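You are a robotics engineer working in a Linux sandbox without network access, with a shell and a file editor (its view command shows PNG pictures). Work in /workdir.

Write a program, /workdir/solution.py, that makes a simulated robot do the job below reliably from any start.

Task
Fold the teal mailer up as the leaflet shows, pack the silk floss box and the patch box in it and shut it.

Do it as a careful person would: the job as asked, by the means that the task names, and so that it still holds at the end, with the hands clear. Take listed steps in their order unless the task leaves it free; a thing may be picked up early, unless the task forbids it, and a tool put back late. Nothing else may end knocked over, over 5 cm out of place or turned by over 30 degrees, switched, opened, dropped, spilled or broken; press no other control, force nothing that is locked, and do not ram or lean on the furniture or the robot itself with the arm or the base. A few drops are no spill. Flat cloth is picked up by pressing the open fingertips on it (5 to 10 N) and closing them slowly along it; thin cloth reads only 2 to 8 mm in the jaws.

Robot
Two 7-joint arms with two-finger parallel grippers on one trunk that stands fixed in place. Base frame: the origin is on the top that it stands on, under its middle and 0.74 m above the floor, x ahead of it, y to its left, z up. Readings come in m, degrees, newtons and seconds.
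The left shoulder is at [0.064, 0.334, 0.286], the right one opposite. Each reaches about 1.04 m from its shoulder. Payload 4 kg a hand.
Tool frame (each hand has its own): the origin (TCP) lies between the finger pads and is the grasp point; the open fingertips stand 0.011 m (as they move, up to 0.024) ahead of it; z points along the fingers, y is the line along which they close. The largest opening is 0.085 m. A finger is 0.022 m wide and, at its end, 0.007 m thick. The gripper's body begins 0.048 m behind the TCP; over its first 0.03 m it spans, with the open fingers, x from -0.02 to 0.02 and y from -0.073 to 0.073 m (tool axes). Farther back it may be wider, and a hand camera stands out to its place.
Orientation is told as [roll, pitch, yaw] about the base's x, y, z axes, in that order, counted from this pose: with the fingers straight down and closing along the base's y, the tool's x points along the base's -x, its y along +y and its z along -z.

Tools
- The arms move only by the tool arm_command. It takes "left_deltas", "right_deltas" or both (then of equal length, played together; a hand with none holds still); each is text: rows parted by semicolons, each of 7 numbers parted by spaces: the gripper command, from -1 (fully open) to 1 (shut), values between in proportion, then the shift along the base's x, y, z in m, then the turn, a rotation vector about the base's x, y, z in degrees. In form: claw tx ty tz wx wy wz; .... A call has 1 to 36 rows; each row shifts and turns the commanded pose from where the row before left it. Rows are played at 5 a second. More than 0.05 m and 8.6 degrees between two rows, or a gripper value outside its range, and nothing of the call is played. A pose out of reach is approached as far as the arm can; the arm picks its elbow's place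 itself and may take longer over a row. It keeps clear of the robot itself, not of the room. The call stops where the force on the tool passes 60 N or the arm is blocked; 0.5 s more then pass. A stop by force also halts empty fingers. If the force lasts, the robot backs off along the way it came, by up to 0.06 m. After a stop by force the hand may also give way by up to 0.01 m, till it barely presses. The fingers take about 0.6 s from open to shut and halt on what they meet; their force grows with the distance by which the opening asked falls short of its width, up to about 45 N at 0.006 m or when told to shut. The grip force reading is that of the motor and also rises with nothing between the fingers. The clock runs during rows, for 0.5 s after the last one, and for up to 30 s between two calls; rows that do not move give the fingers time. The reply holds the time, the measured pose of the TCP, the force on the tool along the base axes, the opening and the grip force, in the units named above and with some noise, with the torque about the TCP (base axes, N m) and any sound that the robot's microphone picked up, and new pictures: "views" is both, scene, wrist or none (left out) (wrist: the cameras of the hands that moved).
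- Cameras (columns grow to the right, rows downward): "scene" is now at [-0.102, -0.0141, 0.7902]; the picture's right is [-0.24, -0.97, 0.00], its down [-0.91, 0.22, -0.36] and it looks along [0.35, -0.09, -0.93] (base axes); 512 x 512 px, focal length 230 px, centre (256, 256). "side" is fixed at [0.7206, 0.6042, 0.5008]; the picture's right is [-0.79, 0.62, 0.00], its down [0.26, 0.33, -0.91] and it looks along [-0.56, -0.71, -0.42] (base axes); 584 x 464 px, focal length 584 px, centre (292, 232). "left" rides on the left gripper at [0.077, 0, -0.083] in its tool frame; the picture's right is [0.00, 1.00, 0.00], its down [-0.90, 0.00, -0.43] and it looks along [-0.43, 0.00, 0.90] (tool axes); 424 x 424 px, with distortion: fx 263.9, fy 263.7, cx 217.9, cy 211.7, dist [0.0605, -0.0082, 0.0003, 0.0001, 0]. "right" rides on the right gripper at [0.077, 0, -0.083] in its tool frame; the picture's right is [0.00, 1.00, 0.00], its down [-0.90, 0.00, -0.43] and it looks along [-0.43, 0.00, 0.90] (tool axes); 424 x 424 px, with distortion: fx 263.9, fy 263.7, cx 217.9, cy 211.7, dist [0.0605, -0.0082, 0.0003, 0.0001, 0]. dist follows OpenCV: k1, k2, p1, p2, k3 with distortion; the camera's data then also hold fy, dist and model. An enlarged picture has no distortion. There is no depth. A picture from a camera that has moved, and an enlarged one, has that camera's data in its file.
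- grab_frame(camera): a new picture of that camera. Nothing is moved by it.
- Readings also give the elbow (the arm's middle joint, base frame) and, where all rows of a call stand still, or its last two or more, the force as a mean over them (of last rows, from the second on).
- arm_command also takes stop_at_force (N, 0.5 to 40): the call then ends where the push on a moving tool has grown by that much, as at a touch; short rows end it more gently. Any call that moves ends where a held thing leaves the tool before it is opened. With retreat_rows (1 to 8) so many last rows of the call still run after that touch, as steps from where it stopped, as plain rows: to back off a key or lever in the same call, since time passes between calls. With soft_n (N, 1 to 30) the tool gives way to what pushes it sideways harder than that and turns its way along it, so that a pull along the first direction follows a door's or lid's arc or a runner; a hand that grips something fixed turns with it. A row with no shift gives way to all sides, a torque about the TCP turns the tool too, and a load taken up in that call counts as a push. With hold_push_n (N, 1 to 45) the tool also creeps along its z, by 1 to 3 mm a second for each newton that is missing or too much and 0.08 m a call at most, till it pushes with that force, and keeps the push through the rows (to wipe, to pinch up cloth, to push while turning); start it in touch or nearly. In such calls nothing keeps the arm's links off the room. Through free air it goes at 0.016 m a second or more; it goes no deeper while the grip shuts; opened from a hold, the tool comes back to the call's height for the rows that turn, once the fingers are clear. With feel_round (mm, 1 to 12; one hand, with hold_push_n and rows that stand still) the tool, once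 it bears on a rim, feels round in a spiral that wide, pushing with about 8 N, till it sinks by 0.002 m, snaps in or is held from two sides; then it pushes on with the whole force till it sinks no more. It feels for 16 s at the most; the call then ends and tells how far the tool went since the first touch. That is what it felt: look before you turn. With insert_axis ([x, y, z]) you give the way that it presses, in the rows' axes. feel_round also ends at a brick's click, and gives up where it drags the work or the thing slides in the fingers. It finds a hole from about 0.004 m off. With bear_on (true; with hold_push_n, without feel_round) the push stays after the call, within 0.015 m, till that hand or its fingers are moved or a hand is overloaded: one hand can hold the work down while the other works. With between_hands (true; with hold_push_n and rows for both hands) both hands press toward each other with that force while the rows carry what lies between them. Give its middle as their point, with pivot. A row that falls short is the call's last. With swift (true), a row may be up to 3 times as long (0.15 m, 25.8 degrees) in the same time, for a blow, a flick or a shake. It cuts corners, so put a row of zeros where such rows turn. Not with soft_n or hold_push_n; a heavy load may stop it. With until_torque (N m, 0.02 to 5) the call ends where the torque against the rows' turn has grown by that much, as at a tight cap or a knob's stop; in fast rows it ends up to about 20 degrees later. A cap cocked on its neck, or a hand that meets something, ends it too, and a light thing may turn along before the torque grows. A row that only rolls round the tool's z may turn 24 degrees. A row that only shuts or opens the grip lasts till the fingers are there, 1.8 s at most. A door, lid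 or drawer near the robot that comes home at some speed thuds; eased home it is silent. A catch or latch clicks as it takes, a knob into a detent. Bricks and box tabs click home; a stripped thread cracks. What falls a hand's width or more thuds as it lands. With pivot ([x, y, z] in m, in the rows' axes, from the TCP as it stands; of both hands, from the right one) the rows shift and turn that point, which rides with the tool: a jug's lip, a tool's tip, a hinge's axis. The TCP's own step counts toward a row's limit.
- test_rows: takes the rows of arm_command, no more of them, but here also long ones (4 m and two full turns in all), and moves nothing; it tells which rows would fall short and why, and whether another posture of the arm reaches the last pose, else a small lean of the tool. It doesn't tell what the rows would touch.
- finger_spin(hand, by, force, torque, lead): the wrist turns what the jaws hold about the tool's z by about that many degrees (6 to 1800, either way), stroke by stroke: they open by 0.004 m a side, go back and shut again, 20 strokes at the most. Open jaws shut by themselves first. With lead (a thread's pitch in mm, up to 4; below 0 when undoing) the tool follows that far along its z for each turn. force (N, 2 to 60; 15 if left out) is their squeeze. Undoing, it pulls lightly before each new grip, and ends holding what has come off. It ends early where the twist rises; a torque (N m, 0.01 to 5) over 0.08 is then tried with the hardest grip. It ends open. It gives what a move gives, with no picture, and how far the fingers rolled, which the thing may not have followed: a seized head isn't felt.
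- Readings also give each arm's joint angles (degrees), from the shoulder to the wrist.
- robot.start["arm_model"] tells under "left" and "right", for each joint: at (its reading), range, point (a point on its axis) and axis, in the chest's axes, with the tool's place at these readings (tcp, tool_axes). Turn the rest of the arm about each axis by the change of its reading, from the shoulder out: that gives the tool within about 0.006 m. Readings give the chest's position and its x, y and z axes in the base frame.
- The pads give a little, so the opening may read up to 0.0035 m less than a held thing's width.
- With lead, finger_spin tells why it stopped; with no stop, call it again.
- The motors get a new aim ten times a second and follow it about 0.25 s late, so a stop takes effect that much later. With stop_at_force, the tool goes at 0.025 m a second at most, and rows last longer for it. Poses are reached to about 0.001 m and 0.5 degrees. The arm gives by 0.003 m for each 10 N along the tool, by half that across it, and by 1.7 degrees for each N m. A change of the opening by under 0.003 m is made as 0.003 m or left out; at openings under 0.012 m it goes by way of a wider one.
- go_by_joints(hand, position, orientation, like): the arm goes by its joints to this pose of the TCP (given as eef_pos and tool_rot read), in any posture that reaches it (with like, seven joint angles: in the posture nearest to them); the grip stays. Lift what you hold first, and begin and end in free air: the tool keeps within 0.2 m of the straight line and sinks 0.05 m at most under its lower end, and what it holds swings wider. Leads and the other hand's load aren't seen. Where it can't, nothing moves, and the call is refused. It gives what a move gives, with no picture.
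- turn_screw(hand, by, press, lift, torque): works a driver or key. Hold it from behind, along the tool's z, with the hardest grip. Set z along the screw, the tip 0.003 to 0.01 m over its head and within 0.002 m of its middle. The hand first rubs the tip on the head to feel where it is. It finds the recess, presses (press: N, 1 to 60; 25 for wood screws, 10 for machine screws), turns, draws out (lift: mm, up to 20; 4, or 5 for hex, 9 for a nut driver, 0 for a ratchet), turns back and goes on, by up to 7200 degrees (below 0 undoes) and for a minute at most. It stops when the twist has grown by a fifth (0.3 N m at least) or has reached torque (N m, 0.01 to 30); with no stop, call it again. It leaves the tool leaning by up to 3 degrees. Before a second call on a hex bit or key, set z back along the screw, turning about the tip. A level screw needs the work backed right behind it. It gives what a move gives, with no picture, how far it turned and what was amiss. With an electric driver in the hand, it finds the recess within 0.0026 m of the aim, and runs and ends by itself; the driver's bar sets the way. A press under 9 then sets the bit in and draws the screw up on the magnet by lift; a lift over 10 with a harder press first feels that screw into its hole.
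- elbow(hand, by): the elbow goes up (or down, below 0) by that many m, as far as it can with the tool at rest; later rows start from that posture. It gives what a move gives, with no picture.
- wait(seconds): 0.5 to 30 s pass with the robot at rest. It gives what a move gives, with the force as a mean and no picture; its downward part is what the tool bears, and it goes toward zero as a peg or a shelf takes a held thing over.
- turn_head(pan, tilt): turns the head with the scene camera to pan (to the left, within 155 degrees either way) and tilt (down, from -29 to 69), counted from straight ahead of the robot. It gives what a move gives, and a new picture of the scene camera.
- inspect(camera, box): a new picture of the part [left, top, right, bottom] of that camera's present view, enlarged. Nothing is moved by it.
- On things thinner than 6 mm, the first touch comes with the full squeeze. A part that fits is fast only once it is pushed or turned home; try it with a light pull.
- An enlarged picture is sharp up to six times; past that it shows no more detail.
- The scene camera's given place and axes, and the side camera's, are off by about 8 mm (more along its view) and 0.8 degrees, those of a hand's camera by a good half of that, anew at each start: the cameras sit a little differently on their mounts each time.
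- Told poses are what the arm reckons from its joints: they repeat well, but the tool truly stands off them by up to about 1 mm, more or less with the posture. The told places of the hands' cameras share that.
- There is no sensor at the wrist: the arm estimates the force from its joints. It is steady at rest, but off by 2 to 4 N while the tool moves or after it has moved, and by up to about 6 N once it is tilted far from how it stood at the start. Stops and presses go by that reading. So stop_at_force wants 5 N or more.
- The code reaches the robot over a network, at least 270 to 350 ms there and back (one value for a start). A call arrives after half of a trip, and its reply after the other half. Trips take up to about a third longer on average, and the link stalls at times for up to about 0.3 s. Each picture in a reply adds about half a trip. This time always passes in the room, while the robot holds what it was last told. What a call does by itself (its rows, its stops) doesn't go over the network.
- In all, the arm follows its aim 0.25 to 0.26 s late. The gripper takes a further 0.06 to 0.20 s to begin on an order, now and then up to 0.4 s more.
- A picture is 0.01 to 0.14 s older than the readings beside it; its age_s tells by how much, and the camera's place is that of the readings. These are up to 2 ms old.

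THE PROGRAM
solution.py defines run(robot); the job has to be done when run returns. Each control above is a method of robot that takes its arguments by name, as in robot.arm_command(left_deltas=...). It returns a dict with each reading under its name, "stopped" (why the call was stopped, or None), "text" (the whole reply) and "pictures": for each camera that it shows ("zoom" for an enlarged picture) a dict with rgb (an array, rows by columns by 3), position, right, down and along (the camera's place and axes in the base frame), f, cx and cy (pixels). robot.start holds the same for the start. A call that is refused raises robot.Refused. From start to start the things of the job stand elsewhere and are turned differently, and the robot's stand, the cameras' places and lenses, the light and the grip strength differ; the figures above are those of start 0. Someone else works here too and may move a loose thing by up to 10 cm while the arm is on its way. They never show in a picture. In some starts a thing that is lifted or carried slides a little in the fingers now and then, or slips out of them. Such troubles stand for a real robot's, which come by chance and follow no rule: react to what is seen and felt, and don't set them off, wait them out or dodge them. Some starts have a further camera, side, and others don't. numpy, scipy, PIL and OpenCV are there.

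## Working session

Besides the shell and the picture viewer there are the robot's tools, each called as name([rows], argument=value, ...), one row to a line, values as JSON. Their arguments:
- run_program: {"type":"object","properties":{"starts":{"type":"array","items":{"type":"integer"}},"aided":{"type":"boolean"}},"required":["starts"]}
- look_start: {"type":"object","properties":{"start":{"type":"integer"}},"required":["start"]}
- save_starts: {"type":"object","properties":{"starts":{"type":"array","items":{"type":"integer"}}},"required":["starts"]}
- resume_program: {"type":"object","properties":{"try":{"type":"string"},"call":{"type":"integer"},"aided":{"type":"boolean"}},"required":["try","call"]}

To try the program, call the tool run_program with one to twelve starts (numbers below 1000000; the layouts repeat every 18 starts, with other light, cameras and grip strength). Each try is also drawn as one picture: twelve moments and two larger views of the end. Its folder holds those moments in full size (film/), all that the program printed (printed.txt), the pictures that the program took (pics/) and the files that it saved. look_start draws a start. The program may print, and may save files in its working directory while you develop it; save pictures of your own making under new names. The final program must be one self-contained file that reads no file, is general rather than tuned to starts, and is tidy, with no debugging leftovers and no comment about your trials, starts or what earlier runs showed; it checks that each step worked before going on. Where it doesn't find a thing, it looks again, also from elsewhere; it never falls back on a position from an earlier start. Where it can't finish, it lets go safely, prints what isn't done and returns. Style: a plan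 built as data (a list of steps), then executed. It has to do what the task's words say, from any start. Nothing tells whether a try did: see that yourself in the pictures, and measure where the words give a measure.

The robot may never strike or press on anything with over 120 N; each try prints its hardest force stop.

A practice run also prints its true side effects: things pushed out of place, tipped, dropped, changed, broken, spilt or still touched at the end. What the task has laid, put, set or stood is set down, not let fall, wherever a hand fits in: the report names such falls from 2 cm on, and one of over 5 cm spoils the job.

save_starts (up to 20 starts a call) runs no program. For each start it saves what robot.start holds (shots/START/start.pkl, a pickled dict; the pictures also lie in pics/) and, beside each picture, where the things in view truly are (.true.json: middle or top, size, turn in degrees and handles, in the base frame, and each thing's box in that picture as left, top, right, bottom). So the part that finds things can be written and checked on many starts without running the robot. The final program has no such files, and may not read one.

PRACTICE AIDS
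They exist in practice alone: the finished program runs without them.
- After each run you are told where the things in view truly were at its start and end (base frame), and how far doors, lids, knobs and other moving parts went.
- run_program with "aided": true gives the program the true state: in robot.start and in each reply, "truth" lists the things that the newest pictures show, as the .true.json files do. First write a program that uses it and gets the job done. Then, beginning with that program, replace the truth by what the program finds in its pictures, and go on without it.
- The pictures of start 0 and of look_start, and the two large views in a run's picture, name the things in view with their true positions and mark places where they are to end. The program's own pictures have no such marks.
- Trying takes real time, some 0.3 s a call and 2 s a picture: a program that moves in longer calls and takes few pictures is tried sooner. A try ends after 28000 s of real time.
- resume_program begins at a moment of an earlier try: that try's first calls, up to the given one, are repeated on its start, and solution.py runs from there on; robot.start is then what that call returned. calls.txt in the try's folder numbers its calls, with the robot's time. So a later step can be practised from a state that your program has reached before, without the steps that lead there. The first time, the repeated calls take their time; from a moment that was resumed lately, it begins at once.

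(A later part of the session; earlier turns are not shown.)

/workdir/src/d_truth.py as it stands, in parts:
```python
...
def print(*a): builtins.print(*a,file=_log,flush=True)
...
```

View /workdir/v/top0.png

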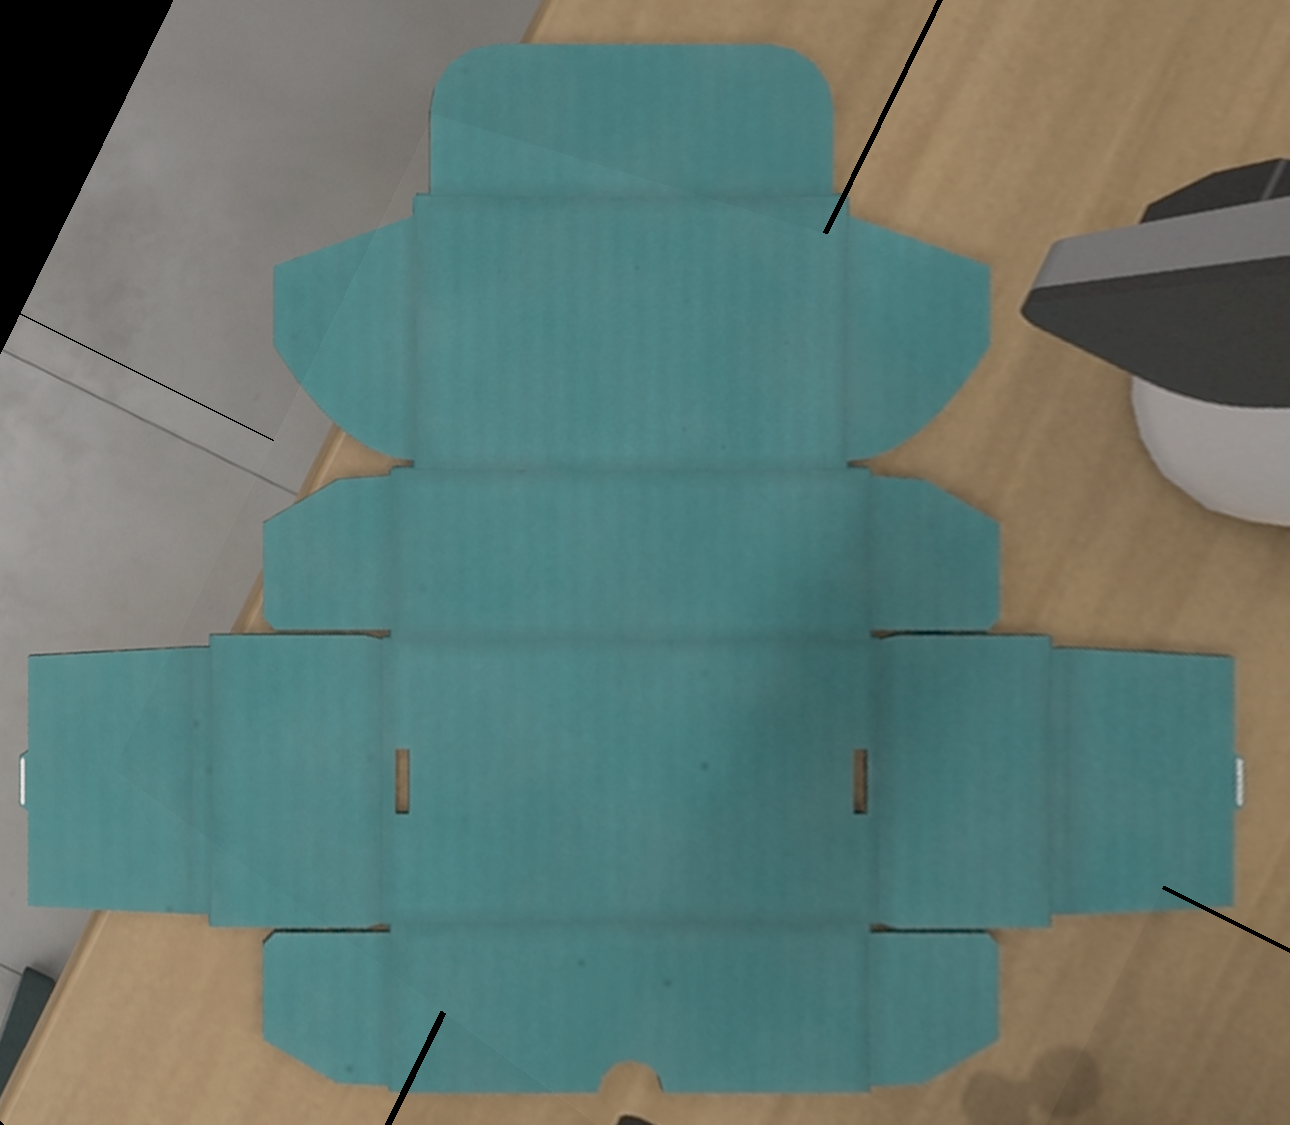

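```bash
cd /workdir && cat dev/rect.py dev/tab.py dev/mock.py; python3 - <<'E'
import json,glob,pickle
for s in range(18):
    T={}
    for f in glob.glob(f'shots/{s}/pics/*.true.json'):
        for x in json.load(open(f)): T[x['name']]=x
    st=pickle.load(open(f'shots/{s}/start.pkl','rb'))
    g=lambda n:('%5.2f %5.2f %4d'%(*T[n]['centre'][:2],T[n]['yaw']) if n in T else '       ?        ')
    print(s,'M',g('teal mailer'),'| F',g('silk floss box'),'| P',g('patch box'),'| L',g('mailer leaflet'),'side' in st['pictures'],[round(v,2) for v in st['left_eef_pos']],[round(v,2) for v in st['right_eef_pos']],st['head pan, tilt'])
E
```

```text
import pickle,glob,numpy as np,cv2
out,T=pickle.load(open(glob.glob('runs/020*/top.pkl')[0],'rb'))
m=T['teal mailer']; a=np.radians(m['yaw']); c=np.array(m['centre'])*[1,1,0]
print(m,[ (k,v) for k,v in out[1].items() if k!='rgb'])
S=3000
gx,gy=np.meshgrid(np.arange(-0.215,0.215,1/S),np.arange(0.26,-0.115,-1/S))
P=np.stack([c[0]+gx*np.cos(a)-gy*np.sin(a),c[1]+gx*np.sin(a)+gy*np.cos(a),0*gx+0.003],-1)
for k in range(len(out)//6):
    im=np.zeros(gx.shape+(3,),np.uint8)
    for p in out[6*k+1:6*k+6]:
        d=P-p['position']; z=d@p['along']; u=p['cx']+p['f']*(d@p['right'])/z; v=p['cy']+p['f']*(d@p['down'])/z
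        H,W=p['rgb'].shape[:2]; ok=(u>1)&(v>1)&(u<W-2)&(v<H-2)
        im[ok]=cv2.remap(p['rgb'],(u-.5).astype('f'),(v-.5).astype('f'),cv2.INTER_CUBIC)[ok]
    cv2.imwrite('v/top%d.png'%k,(255*(im[...,::-1]/255.)**0.7).astype(np.uint8))
import pickle,numpy as np,cv2,json,glob
S=170; ims=[]
gx,gy=np.meshgrid(np.arange(0.8,-0.6,-1/S),np.arange(0.95,-0.95,-1/S),indexing='ij')
P=np.stack([gx,gy,0*gx],-1)
for s in range(18):
    p=pickle.load(open(f'shots/{s}/start.pkl','rb'))['pictures']['scene']
    d=P-p['position']; z=d@p['along']; u=p['cx']+p['f']*(d@p['right'])/z; v=p['cy']+p['f']*(d@p['down'])/z
    im=cv2.remap(p['rgb'],u.astype('f'),v.astype('f'),cv2.INTER_LINEAR)[...,::-1].copy()
    for x in(0.3,0,-0.3): cv2.line(im,(0,int((0.8-x)*S)),(999,int((0.8-x)*S)),(0,255,255),1)
    for y in(0.6,0,-0.6): cv2.line(im,(int((0.95-y)*S),0),(int((0.95-y)*S),999),(0,255,255),1)
    cv2.putText(im,str(s),(3,15),0,0.6,(0,0,255),2); ims.append(im)
ims+=[ims[0]*0]*2
cv2.imwrite('v/a.png',np.vstack([np.hstack(ims[i:i+5]) for i in range(0,20,5)]))
p=json.load(open('runs/016_start4/pics/009_zoom.json'))
def bp(u,v):
    r=np.array(p['along'])+np.array(p['right'])*(u-p['cx'])/p['f']+np.array(p['down'])*(v-p['cy'])/p['f']; o=np.array(p['position']); return (o-r*o[1]/r[1]).round(3)
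print([k for k in p]); 
try: print([bp(*x) for x in((482,150),(507,2),(493,2),(521,2),(515,130),(463,205),(463,240),(425,178))])
except Exception as e: print(e,p)
for s in(3,15):
  for f in glob.glob(f'shots/{s}/pics/*scene*.true.json'):
    print([t for t in json.load(open(f))['things'] if 'leaf' in t['name']])
import pickle,glob,json,numpy as np
from scipy.spatial.transform import Rotation as Rot
class Mock:
    class Refused(Exception): pass
    def __init__(s,n):
        s.start=pickle.load(open(f'/workdir/shots/{n}/start.pkl','rb')); T={}
        for f in glob.glob(f'/workdir/shots/{n}/pics/*.true.json'):
            for t in json.load(open(f))['things']: T[t['name']]=t
        s.start['truth']=list(T.values()); s.r=dict(s.start); s.r['text']=''; s.r['truth']=[]; s.hook=None
    def arm_command(s,views=None,**k):
        for h in('left','right'):
            if h+'_deltas' not in k: continue
            a=np.array([[float(v) for v in r.split()] for r in k[h+'_deltas'].split(';')])
            assert len(a)<=36 and np.linalg.norm(a[:,1:4],axis=1).max()<=0.05 and np.linalg.norm(a[:,4:],axis=1).max()<=8.6 and abs(a[:,0]).max()<=1
            for r in a:
                s.r[h+'_eef_pos']=s.r[h+'_eef_pos']+r[1:4]; s.r[h+'_finger_gap']=(1-r[0])*0.0425
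                s.r[h+'_tool_rot']=(Rot.from_rotvec(r[4:],degrees=True)*Rot.from_euler('xyz',s.r[h+'_tool_rot'],degrees=True)).as_euler('xyz',degrees=True)
                if s.hook: s.hook(h)
            s.r['time']+=0.2*len(a)+0.85
        return dict(s.r)
    def inspect(s,**k): return dict(s.r)
    def grab_frame(s,**k): return dict(s.r)
def audit(job,m,G):
    rig=job.rig; worst={'slack':(99,),'room':(99,)}
    def pose(h): return G['Pose'](np.array(m.r[h+'_eef_pos']),Rot.from_euler('xyz',m.r[h+'_tool_rot'],degrees=True).as_matrix()@G['POINTING_DOWN'],m.r[h+'_finger_gap'])
    def hook(h):
        a=rig.arms[h]; p=pose(h); j=list(m.r[h+'_joint angles']); j[6]=a.sign*a.roll(p); m.r[h+'_joint angles']=j
        worst['slack']=min(worst['slack'],(round(a.slack(p),1),h,job.robot.n,tuple(p.p.round(3).tolist())))
        worst['room']=min(worst['room'],(round(float(a.room(p,rig.obstacles(h))),3),h,job.robot.n,tuple(p.p.round(3).tolist())))
    m.hook=hook
    def report():
        r=str(worst).replace('np.float64',''); worst.update(slack=(99,),room=(99,)); return r
    return reportTraceback (most recent call last):
  File "<stdin>", line 5, in <module>
TypeError: string indices must be integers, not 'str'
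```

```bash
cd /workdir && python3 dev/tab.py >/dev/null 2>&1; python3 - <<'E'
import json,glob,pickle
for s in range(18):
    T={}
    for f in glob.glob(f'shots/{s}/pics/*.true.json'):
        for x in json.load(open(f))['things']: T[x['name']]=x
    st=pickle.load(open(f'shots/{s}/start.pkl','rb'))
    g=lambda n:('%5.2f %5.2f %4d'%(*T[n]['centre'][:2],T[n]['yaw']) if n in T else '       ?        ')
    print('%2d'%s,'M',g('teal mailer'),'|F',g('silk floss box'),'|P',g('patch box'),'|L',g('mailer leaflet'),int('side' in st['pictures']),*[round(v,2) for v in st['left_eef_pos']],*[round(v,2) for v in st['right_eef_pos']])
E
```

```text
 0 M  0.14 -0.08  110 |F  0.19 -0.37 -155 |P  0.17  0.26  173 |L        ?         1 0.38 -0.01 0.28 0.48 -0.51 0.3
 1 M  0.19 -0.12 -154 |F  0.14 -0.56   18 |P  0.18  0.09   57 |L        ?         1 0.54 -0.06 0.29 0.06 -0.68 0.32
 2 M  0.14 -0.02  114 |F  0.16 -0.28   93 |P  0.18  0.35   81 |L        ?         1 0.42 0.19 0.3 0.49 -0.23 0.32
 3 M  0.12 -0.15  155 |F  0.14  0.11   77 |P  0.14 -0.68 -105 |L  0.48 -0.28  -90 1 0.45 -0.08 0.34 0.06 -0.8 0.23
 4 M  0.17 -0.09   97 |F  0.18 -0.41 -105 |P  0.17  0.34 -126 |L        ?         1 0.54 0.03 0.32 0.51 -0.48 0.31
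 5 M  0.12  0.18   10 |F  0.11  0.62  160 |P  0.06 -0.11   91 |L  0.49  0.18  -88 1 0.06 0.68 0.34 0.38 0.02 0.28
 6 M  0.18  0.18  133 |F  0.12 -0.13  -51 |P  0.21  0.39 -179 |L        ?         1 0.43 0.46 0.27 0.37 0.04 0.24
 7 M  0.11 -0.16   72 |F  0.07  0.23    5 |P  0.11 -0.58  -88 |L  0.51 -0.28  -88 1 0.37 -0.04 0.31 0.06 -0.68 0.32
 8 M  0.14  0.09  -77 |F  0.18  0.37 -110 |P  0.09 -0.20 -135 |L  0.47  0.18  -76 1 0.42 0.53 0.33 0.38 0.02 0.27
 9 M  0.11  0.15 -175 |F  0.17 -0.27 -117 |P  0.18  0.39 -107 |L        ?         1 0.35 0.52 0.34 0.45 0.08 0.3
10 M  0.20 -0.26  112 |F  0.14 -0.59  169 |P  0.25 -0.01   79 |L        ?         1 0.54 -0.02 0.29 0.06 -0.8 0.29
11 M  0.15  0.15   73 |F  0.25 -0.20   -2 |P  0.05  0.55   35 |L        ?         1 0.06 0.8 0.24 0.38 0.02 0.24
12 M  0.16 -0.07 -121 |F  0.19  0.22 -108 |P  0.17 -0.31 -159 |L  0.52 -0.10  -93 1 0.46 0.04 0.25 0.42 -0.45 0.28
13 M  0.15  0.12  139 |F  0.14 -0.15 -159 |P  0.20  0.44 -103 |L        ?         1 0.45 0.58 0.32 0.37 0.06 0.26
14 M  0.20  0.04 -176 |F  0.19  0.25 -159 |P  0.04 -0.21 -172 |L  0.51 -0.19  -88 1 0.46 0.28 0.3 0.44 -0.14 0.28
15 M  0.15 -0.09  171 |F  0.09  0.12 -119 |P  0.07 -0.55    1 |L  0.45 -0.25 -109 1 0.38 -0.01 0.25 0.06 -0.8 0.28
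16 M  0.13  0.15  144 |F  0.13 -0.16  113 |P  0.20  0.37  -79 |L        ?         1 0.44 0.51 0.31 0.37 0.06 0.29
17 M  0.07 -0.18  -93 |F  0.26  0.01   13 |P  0.20 -0.40   70 |L  0.52 -0.08  -89 1 0.38 -0.01 0.3 0.43 -0.49 0.28
```

View /workdir/v/a.png

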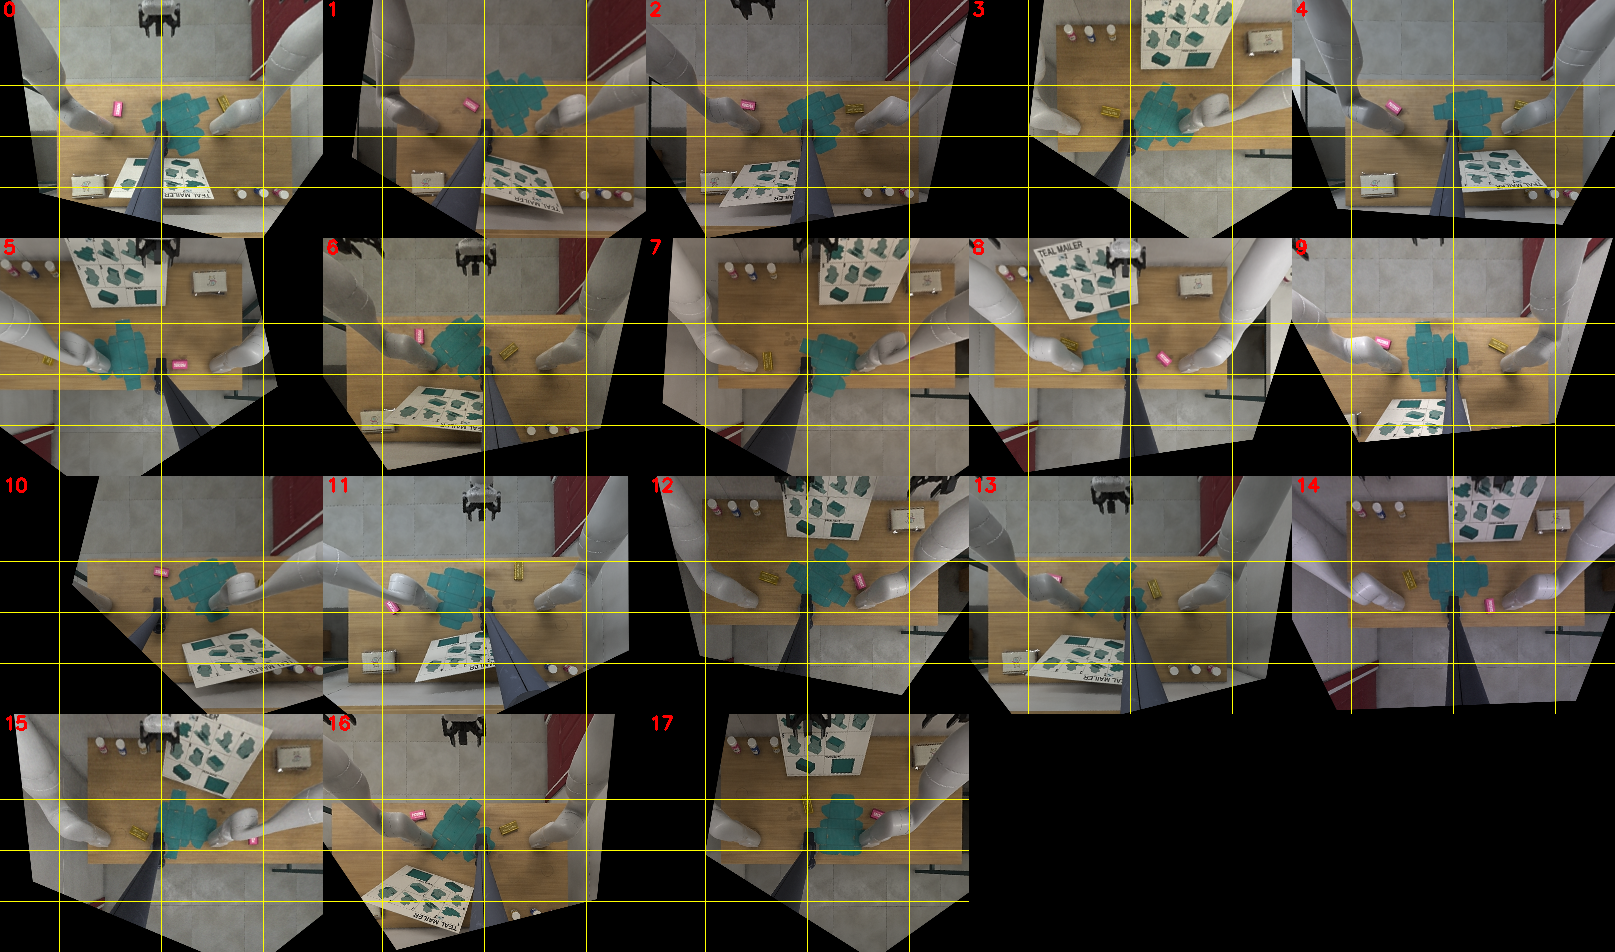

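```bash
cd /workdir && tail -n 16 runs/034_start9/solution.py; cut -c1-230 runs/034_start9/log.txt; echo; tail -n 12 runs/035_start9/solution.py; cut -c1-230 runs/035_start9/log.txt; echo;  cut -c1-230 runs/045_start9/log.txt | head -30; grep -l back_wall_sweep.job runs/02*/solution.py runs/030*/solution.py | tail -3
```

```text
        turns = [(attitude(toward(10), 45 * toward(slant)), attitude(toward(80), 22 * toward(70)))
                 for slant in (30, 42, 54)]
    return ((ear_path(mailer, name, first, last, end), spots) for first, last in turns), [mailer]


def run(robot):
    job=Job(robot); rig=job.rig; job.table_edge=0.28
    job.robot.grab_frame(camera='side'); m=job.look(); dbg(job,'start')
    for h in HANDS: rig.arms[h].pose=rig.arms[h].pose._replace(gap=0)
    s=-1
    for name in (('back ear',s),('front ear',s)):
        side,path=with_holder(job,*ear_fold(job,name,170)); n=len(path)
        rig.move(side,path[1:10],0.015); job.robot.zoom('side',m.at(s*0.08,0,0.05),0.3); dbg(job,'sweep',side)
        rig.move(side,path[10:],0.008); job.robot.zoom('side',m.at(s*0.08,0,0.05),0.3); dbg(job,'sweep',side)
        rig.move(side,path[-2:9:-1],0.015); rig.withdraw(side,0.01*s*m.x+0.06*UP); job.robot.zoom('side',m.at(s*0.08,0,0.05),0.3); m=job.look(); dbg(job,'rest')
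        let_go(job,OTHER[side])
[1 166s] start: front=82 back=73 tuck=28 fe+=-14 fe-=-14 | [0.179, 0.027, 0.002] 116  
hold left [ 0.06   -0.      0.0064] [-0.27 -0.14 -0.95] [ 0.9  0.4 -0.3] work [-0.1307  0.1137  0.0566] [-0.59  0.4  -0.71]
TIGHT right -0.0055 [0.125  0.0952 0.0661] [ 0.1483 -0.1499  0.0738]
[7 182s] sweep: front=82 back=78 tuck=28? fe+=-14 fe-=-14 be-=64 | [0.179, 0.027, 0.002] 116  lag [0.  0.1 0.2] gap 0.0000 slack 24 room 0.061
[9 185s] sweep: front=82 back=64 tuck=28? fe+=-14 fe-=-14 be-=161 | [0.179, 0.027, 0.002] 116  lag [-0.3 -0.4 -0.1] gap 0.0000 slack 27 room 0.011
[12 189s] rest: front=82 back=64 tuck=28? fe+=-14 fe-=-14 be-=85 | [0.179, 0.027, 0.002] 116  
hold left [ 0.06   -0.      0.0051] [ 0.12  0.12 -0.98] [0.9 0.4 0.2] work [-0.1347 -0.0848  0.0635] [ 0.  0. -1.]
[19 204s] sweep: front=93 back=64 tuck=28? fe+=-14 fe-=58 be-=85 | [0.179, 0.027, 0.002] 116  lag [-0.2 -0.1  0.4] gap 0.0000 slack 10 room 0.048
[21 208s] sweep: front=68 back=64 tuck=28? fe+=-14 fe-=165 be-=85 | [0.179, 0.027, 0.002] 116  lag [0.2 0.2 0.2] gap 0.0000 slack 14 room 0.005
[24 212s] rest: front=68 back=64 tuck=28? fe+=-14 fe-=87 be-=85 | [0.179, 0.027, 0.002] 116  

    side,path=with_holder(job,*inner_wall_flick(job,s,y)); flick(job,side,path,inner_flap(m,s,y),0.011); let_go(job,OTHER[side])
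    job.robot.zoom('side',m.at(s*0.1,0,0.05),0.3); m=job.look(); dbg(job,'rest')
    side,path=with_holder(job,*roll_over(job,s)); n=len(path)
    rig.move(side,path[1:4],0.012); dbg(job,'roll',side)
    for k in range(4,n,2):
        rig.move(side,path[k:k+2],0.008); job.robot.zoom('side',m.at(s*0.1,0,0.05),0.3); dbg(job,'roll',side)
    p=path[-1]; end=tip_at(m.at(s*0.080,0,0.025),p.R,0.0)
    for k in (0.33,0.66,1):
        g=0.05*(1-k); t=tip_of(p)+k*(tip_of(end)-tip_of(p))
        rig.move(side,[tip_at(t,p.R,g)]*3,0.004); dbg(job,'close',side)
    job.robot.zoom('side',m.at(s*0.1,0,0.05),0.3)
    rig.withdraw(side,0*UP,0.03); dbg(job,'open',side); rig.withdraw(side,0.07*UP); job.robot.zoom('side',m.at(s*0.1,0,0.05),0.3); dbg(job,'end')
[1 214s] start: front=68 back=64 fe+=-14 fe-=87 be-=85 | [0.179, 0.027, 0.002] 116  
hold right [-0.12   -0.022   0.0075] [ 0.43 -0.07 -0.9 ] [-0.4  0.9 -0.3] work [-0.2237 -0.022   0.03  ] [ 0.  0. -1.]
[8 238s] edge err -0.0025: front=68 back=64 tuck=28 fe+=-14 fe-=87 be-=85 t-=2 | [0.177, 0.031, 0.002] 116  lag [-7.4 -0.2  2.8] gap 0.0000 slack 30 room 0.013
[9 242s] flicked: front=68 back=64 tuck=28 fe+=-14 fe-=87 be-=85 t-=14 i-=50 | [0.176, 0.033, 0.002] 116  lag [-0.4  0.2  0.1] gap 0.0000 slack 48 room 0.012
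[12 245s] rest: front=68 back=64 tuck=28 fe+=-14 fe-=87 be-=85 i-=22 | [0.177, 0.03, 0.002] 116  
hold left [ 0.055  -0.      0.0064] [-0.27 -0.14 -0.95] [-0.9 -0.4  0.3] work [-0.2208 -0.      0.0433] [-0.22  0.45 -0.87]
TIGHT left -0.0042 [ 0.2836 -0.1378  0.0862] [0.1595 0.0829 0.0595]
TIGHT right -0.004 [ 0.2395 -0.0644  0.0669] [ 0.2791 -0.1793  0.0643]
[17 262s] roll: front=68 back=64 tuck=28? fe+=-14 fe-=87 be-=85? o-=8 t-=5 i-=33 | [0.177, 0.03, 0.002] 116  lag [0.2 0.2 0.2] gap 0.0000 slack 6 room 0.062
[19 265s] roll: front=68 back=64 tuck=28? fe+=-14 fe-=87 be-=85 o-=38 t-=9 i-=41 | [0.177, 0.03, 0.002] 116  lag [ 0.3 -0.5  0.5] gap 0.0000 slack 6 room 0.116
[21 268s] roll: front=68 back=64 tuck=28? fe+=-14 fe-=87 be-=85 o-=72 t-=10 i-=42 | [0.177, 0.03, 0.002] 116  lag [-0.5 -0.3  0.5] gap 0.0000 slack 12 room 0.053
[23 271s] roll: front=68 back=64 tuck=28? fe+=-14 fe-=99 be-=98 o-=94 t-=14 i-=58 | [0.177, 0.03, 0.002] 116  lag [ 0.1 -0.8  0.6] gap 0.0500 slack 20 room 0.014
[25 273s] roll: front=68 back=64 tuck=28? fe+=-14 fe-=95 be-=94 o-=92 t-=13 i-=92 | [0.177, 0.03, 0.002] 116  lag [-0.3 -0.6  1.1] gap 0.0500 slack 16 room 0.017
[27 275s] roll: front=68 back=64 tuck=28? fe+=-14 fe-=88 be-=88 o-=87 t-=10 i-=127 | [0.177, 0.03, 0.002] 116  lag [ 0.4 -0.3  0.6] gap 0.0500 slack 10 room 0.015
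[28 277s] close: front=68 back=64 tuck=28? fe+=-14 fe-=89 be-=90 o-=90 t-=9 i-=137 | [0.177, 0.03, 0.002] 116  lag [ 1.1 -0.7  0.2] gap 0.0343 slack 10 room 0.018
[29 278s] close: front=68 back=64 tuck=28? fe+=-14 fe-=90 be-=90 o-=90 t-=27 i-=132 | [0.178, 0.03, 0.002] 116  lag [ 2.3 -1.   1.4] gap 0.0197 slack 10 room 0.020
[30 280s] close: front=68 back=64 tuck=28? fe+=-14 fe-=90 be-=90 o-=90 t-=54 i-=124 | [0.178, 0.03, 0.002] 116  lag [-0.1 -0.9  0.9] gap 0.0092 slack 10 room 0.022
[32 282s] open: front=68 back=64 tuck=28? fe+=-14 fe-=89 be-=89 o-=89 t-=44 i-=116 | [0.178, 0.03, 0.002] 116  lag [-0.3 -0.4  0.7] gap 0.0300 slack 10 room 0.021
[34 284s] end: front=68 back=64 tuck=28? fe+=-14 fe-=85 be-=85 o-=50 t-=27 i-=75 | [0.178, 0.03, 0.002] 116  

[1 282s] start: front=81 back=76 tuck=28 fe+=-14 fe-=87 be-=85 | [0.196, 0.033, 0.002] 120  
hold left [ 0.055  -0.015   0.0051] [-0.17  0.   -0.98] [ 0.9  0.5 -0.2] work [-0.2212 -0.      0.0433] [-0.25  0.43 -0.87]
[6 298s] roll: front=81 back=76 tuck=28? fe+=-14 fe-=87 be-=86 o-=81 t-=8 i-=36 | [0.196, 0.033, 0.002] 120  lag [-0.1 -0.8  0.5] gap 0.0000 slack 14 room 0.053
[7 303s] back: front=81 back=76 tuck=28? fe+=-14 fe-=87 be-=85 o-=77 t-=3 i-=26 | [0.196, 0.033, 0.002] 120  lag [-0.4 -0.7  1.2] gap 0.0000 slack 16 room 0.057
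[8 305s] roll: front=81 back=76 tuck=28? fe+=-14 fe-=90 be-=90 o-=90 t-=7 i-=32 | [0.196, 0.033, 0.002] 120  lag [-0.6  0.2  0.3] gap 0.0000 slack 19 room 0.025
[9 307s] roll: front=81 back=76 tuck=28? fe+=-14 fe-=107 be-=100 o-=93 t-=12 i-=40 | [0.196, 0.033, 0.002] 120  lag [-1.2 -0.3  1. ] gap 0.0149 slack 17 room 0.027
[10 308s] roll: front=81 back=76 tuck=28? fe+=-14 fe-=111 be-=102 o-=93 t-=21 i-=50 | [0.196, 0.033, 0.002] 120  lag [-0.6 -0.6  2.7] gap 0.0243 slack 20 room 0.017
[11 309s] roll: front=81 back=75 tuck=28? fe+=-14 fe-=100 be-=96 o-=92 t-=40 i-=54 | [0.196, 0.032, 0.002] 120  lag [-0.1 -0.6  2.4] gap 0.0240 slack 19 room 0.019
[12 310s] roll: front=81 back=75 tuck=28? fe+=-14 fe-=93 be-=94 o-=91 t-=60 i-=51 | [0.196, 0.032, 0.002] 120  lag [ 0.2 -0.7  2.2] gap 0.0240 slack 18 room 0.020
[13 311s] roll: front=81 back=76 tuck=28? fe+=-14 fe-=90 be-=92 o-=90 t-=69 i-=60 | [0.196, 0.032, 0.002] 120  lag [ 0.9 -0.9  3.1] gap 0.0243 slack 17 room 0.021
[-0.082  -0.0009  0.0549]
[15 315s] x 0.072 z 0.035 g 0.030 F [ 2. -1.  3.] grip 1: front=81 back=76 tuck=28? fe+=-14 fe-=89 be-=89 o-=88 t-=75 i-=66 | [0.196, 0.032, 0.002] 120  lag [-0.6 -0.6  0.6] gap 0.0305 slack 14 room 0.006
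[16 318s] x 0.072 z 0.020 g 0.030 F [0. 1. 1.] grip 1: front=81 back=76 tuck=28? fe+=-14 fe-=89 be-=89 o-=88 t-=73 i-=80 | [0.196, 0.032, 0.002] 120  lag [ 0.2 -0.1  0.6] gap 0.0305 slack 11 room 0.001
[17 320s] x 0.076 z 0.018 g 0.022 F [ 1. -0.  2.] grip 0: front=81 back=76 tuck=28? fe+=-14 fe-=89 be-=89 o-=89 t-=72 i-=94 | [0.196, 0.032, 0.002] 120  lag [ 0.  -0.6  0.7] gap 0.0200 slack 10 room 0.004
[18 321s] x 0.079 z 0.019 g 0.016 F [ 1.  0. -1.] grip 1: front=81 back=76 tuck=28? fe+=-14 fe-=89 be-=89 o-=89 t-=70 i-=102 | [0.196, 0.032, 0.002] 120  lag [0.6 0.4 0.1] gap 0.0165 slack 11 room 0.007
[19 323s] x 0.082 z 0.020 g 0.013 F [ 3.  0. -2.] grip 2: front=81 back=76 tuck=28? fe+=-14 fe-=89 be-=89 o-=90 t-=68 i-=108 | [0.196, 0.032, 0.002] 120  lag [ 1.   0.2 -0.3] gap 0.0127 slack 11 room 0.009
[]
[21 325s] open: front=81 back=76 tuck=28? fe+=-14 fe-=89 be-=89 o-=89 t-=64 i-=100 | [0.196, 0.032, 0.002] 120  lag [-0.3 -0.7  0.4] gap 0.0300 slack 11 room 0.009
[23 326s] end: front=81 back=76 tuck=28? fe+=-14 fe-=87 be-=85 o-=51 t-=42 i-=59 | [0.196, 0.032, 0.002] 120  
runs/028_start9/solution.py
runs/029_start9/solution.py
runs/030_start9/solution.py
```

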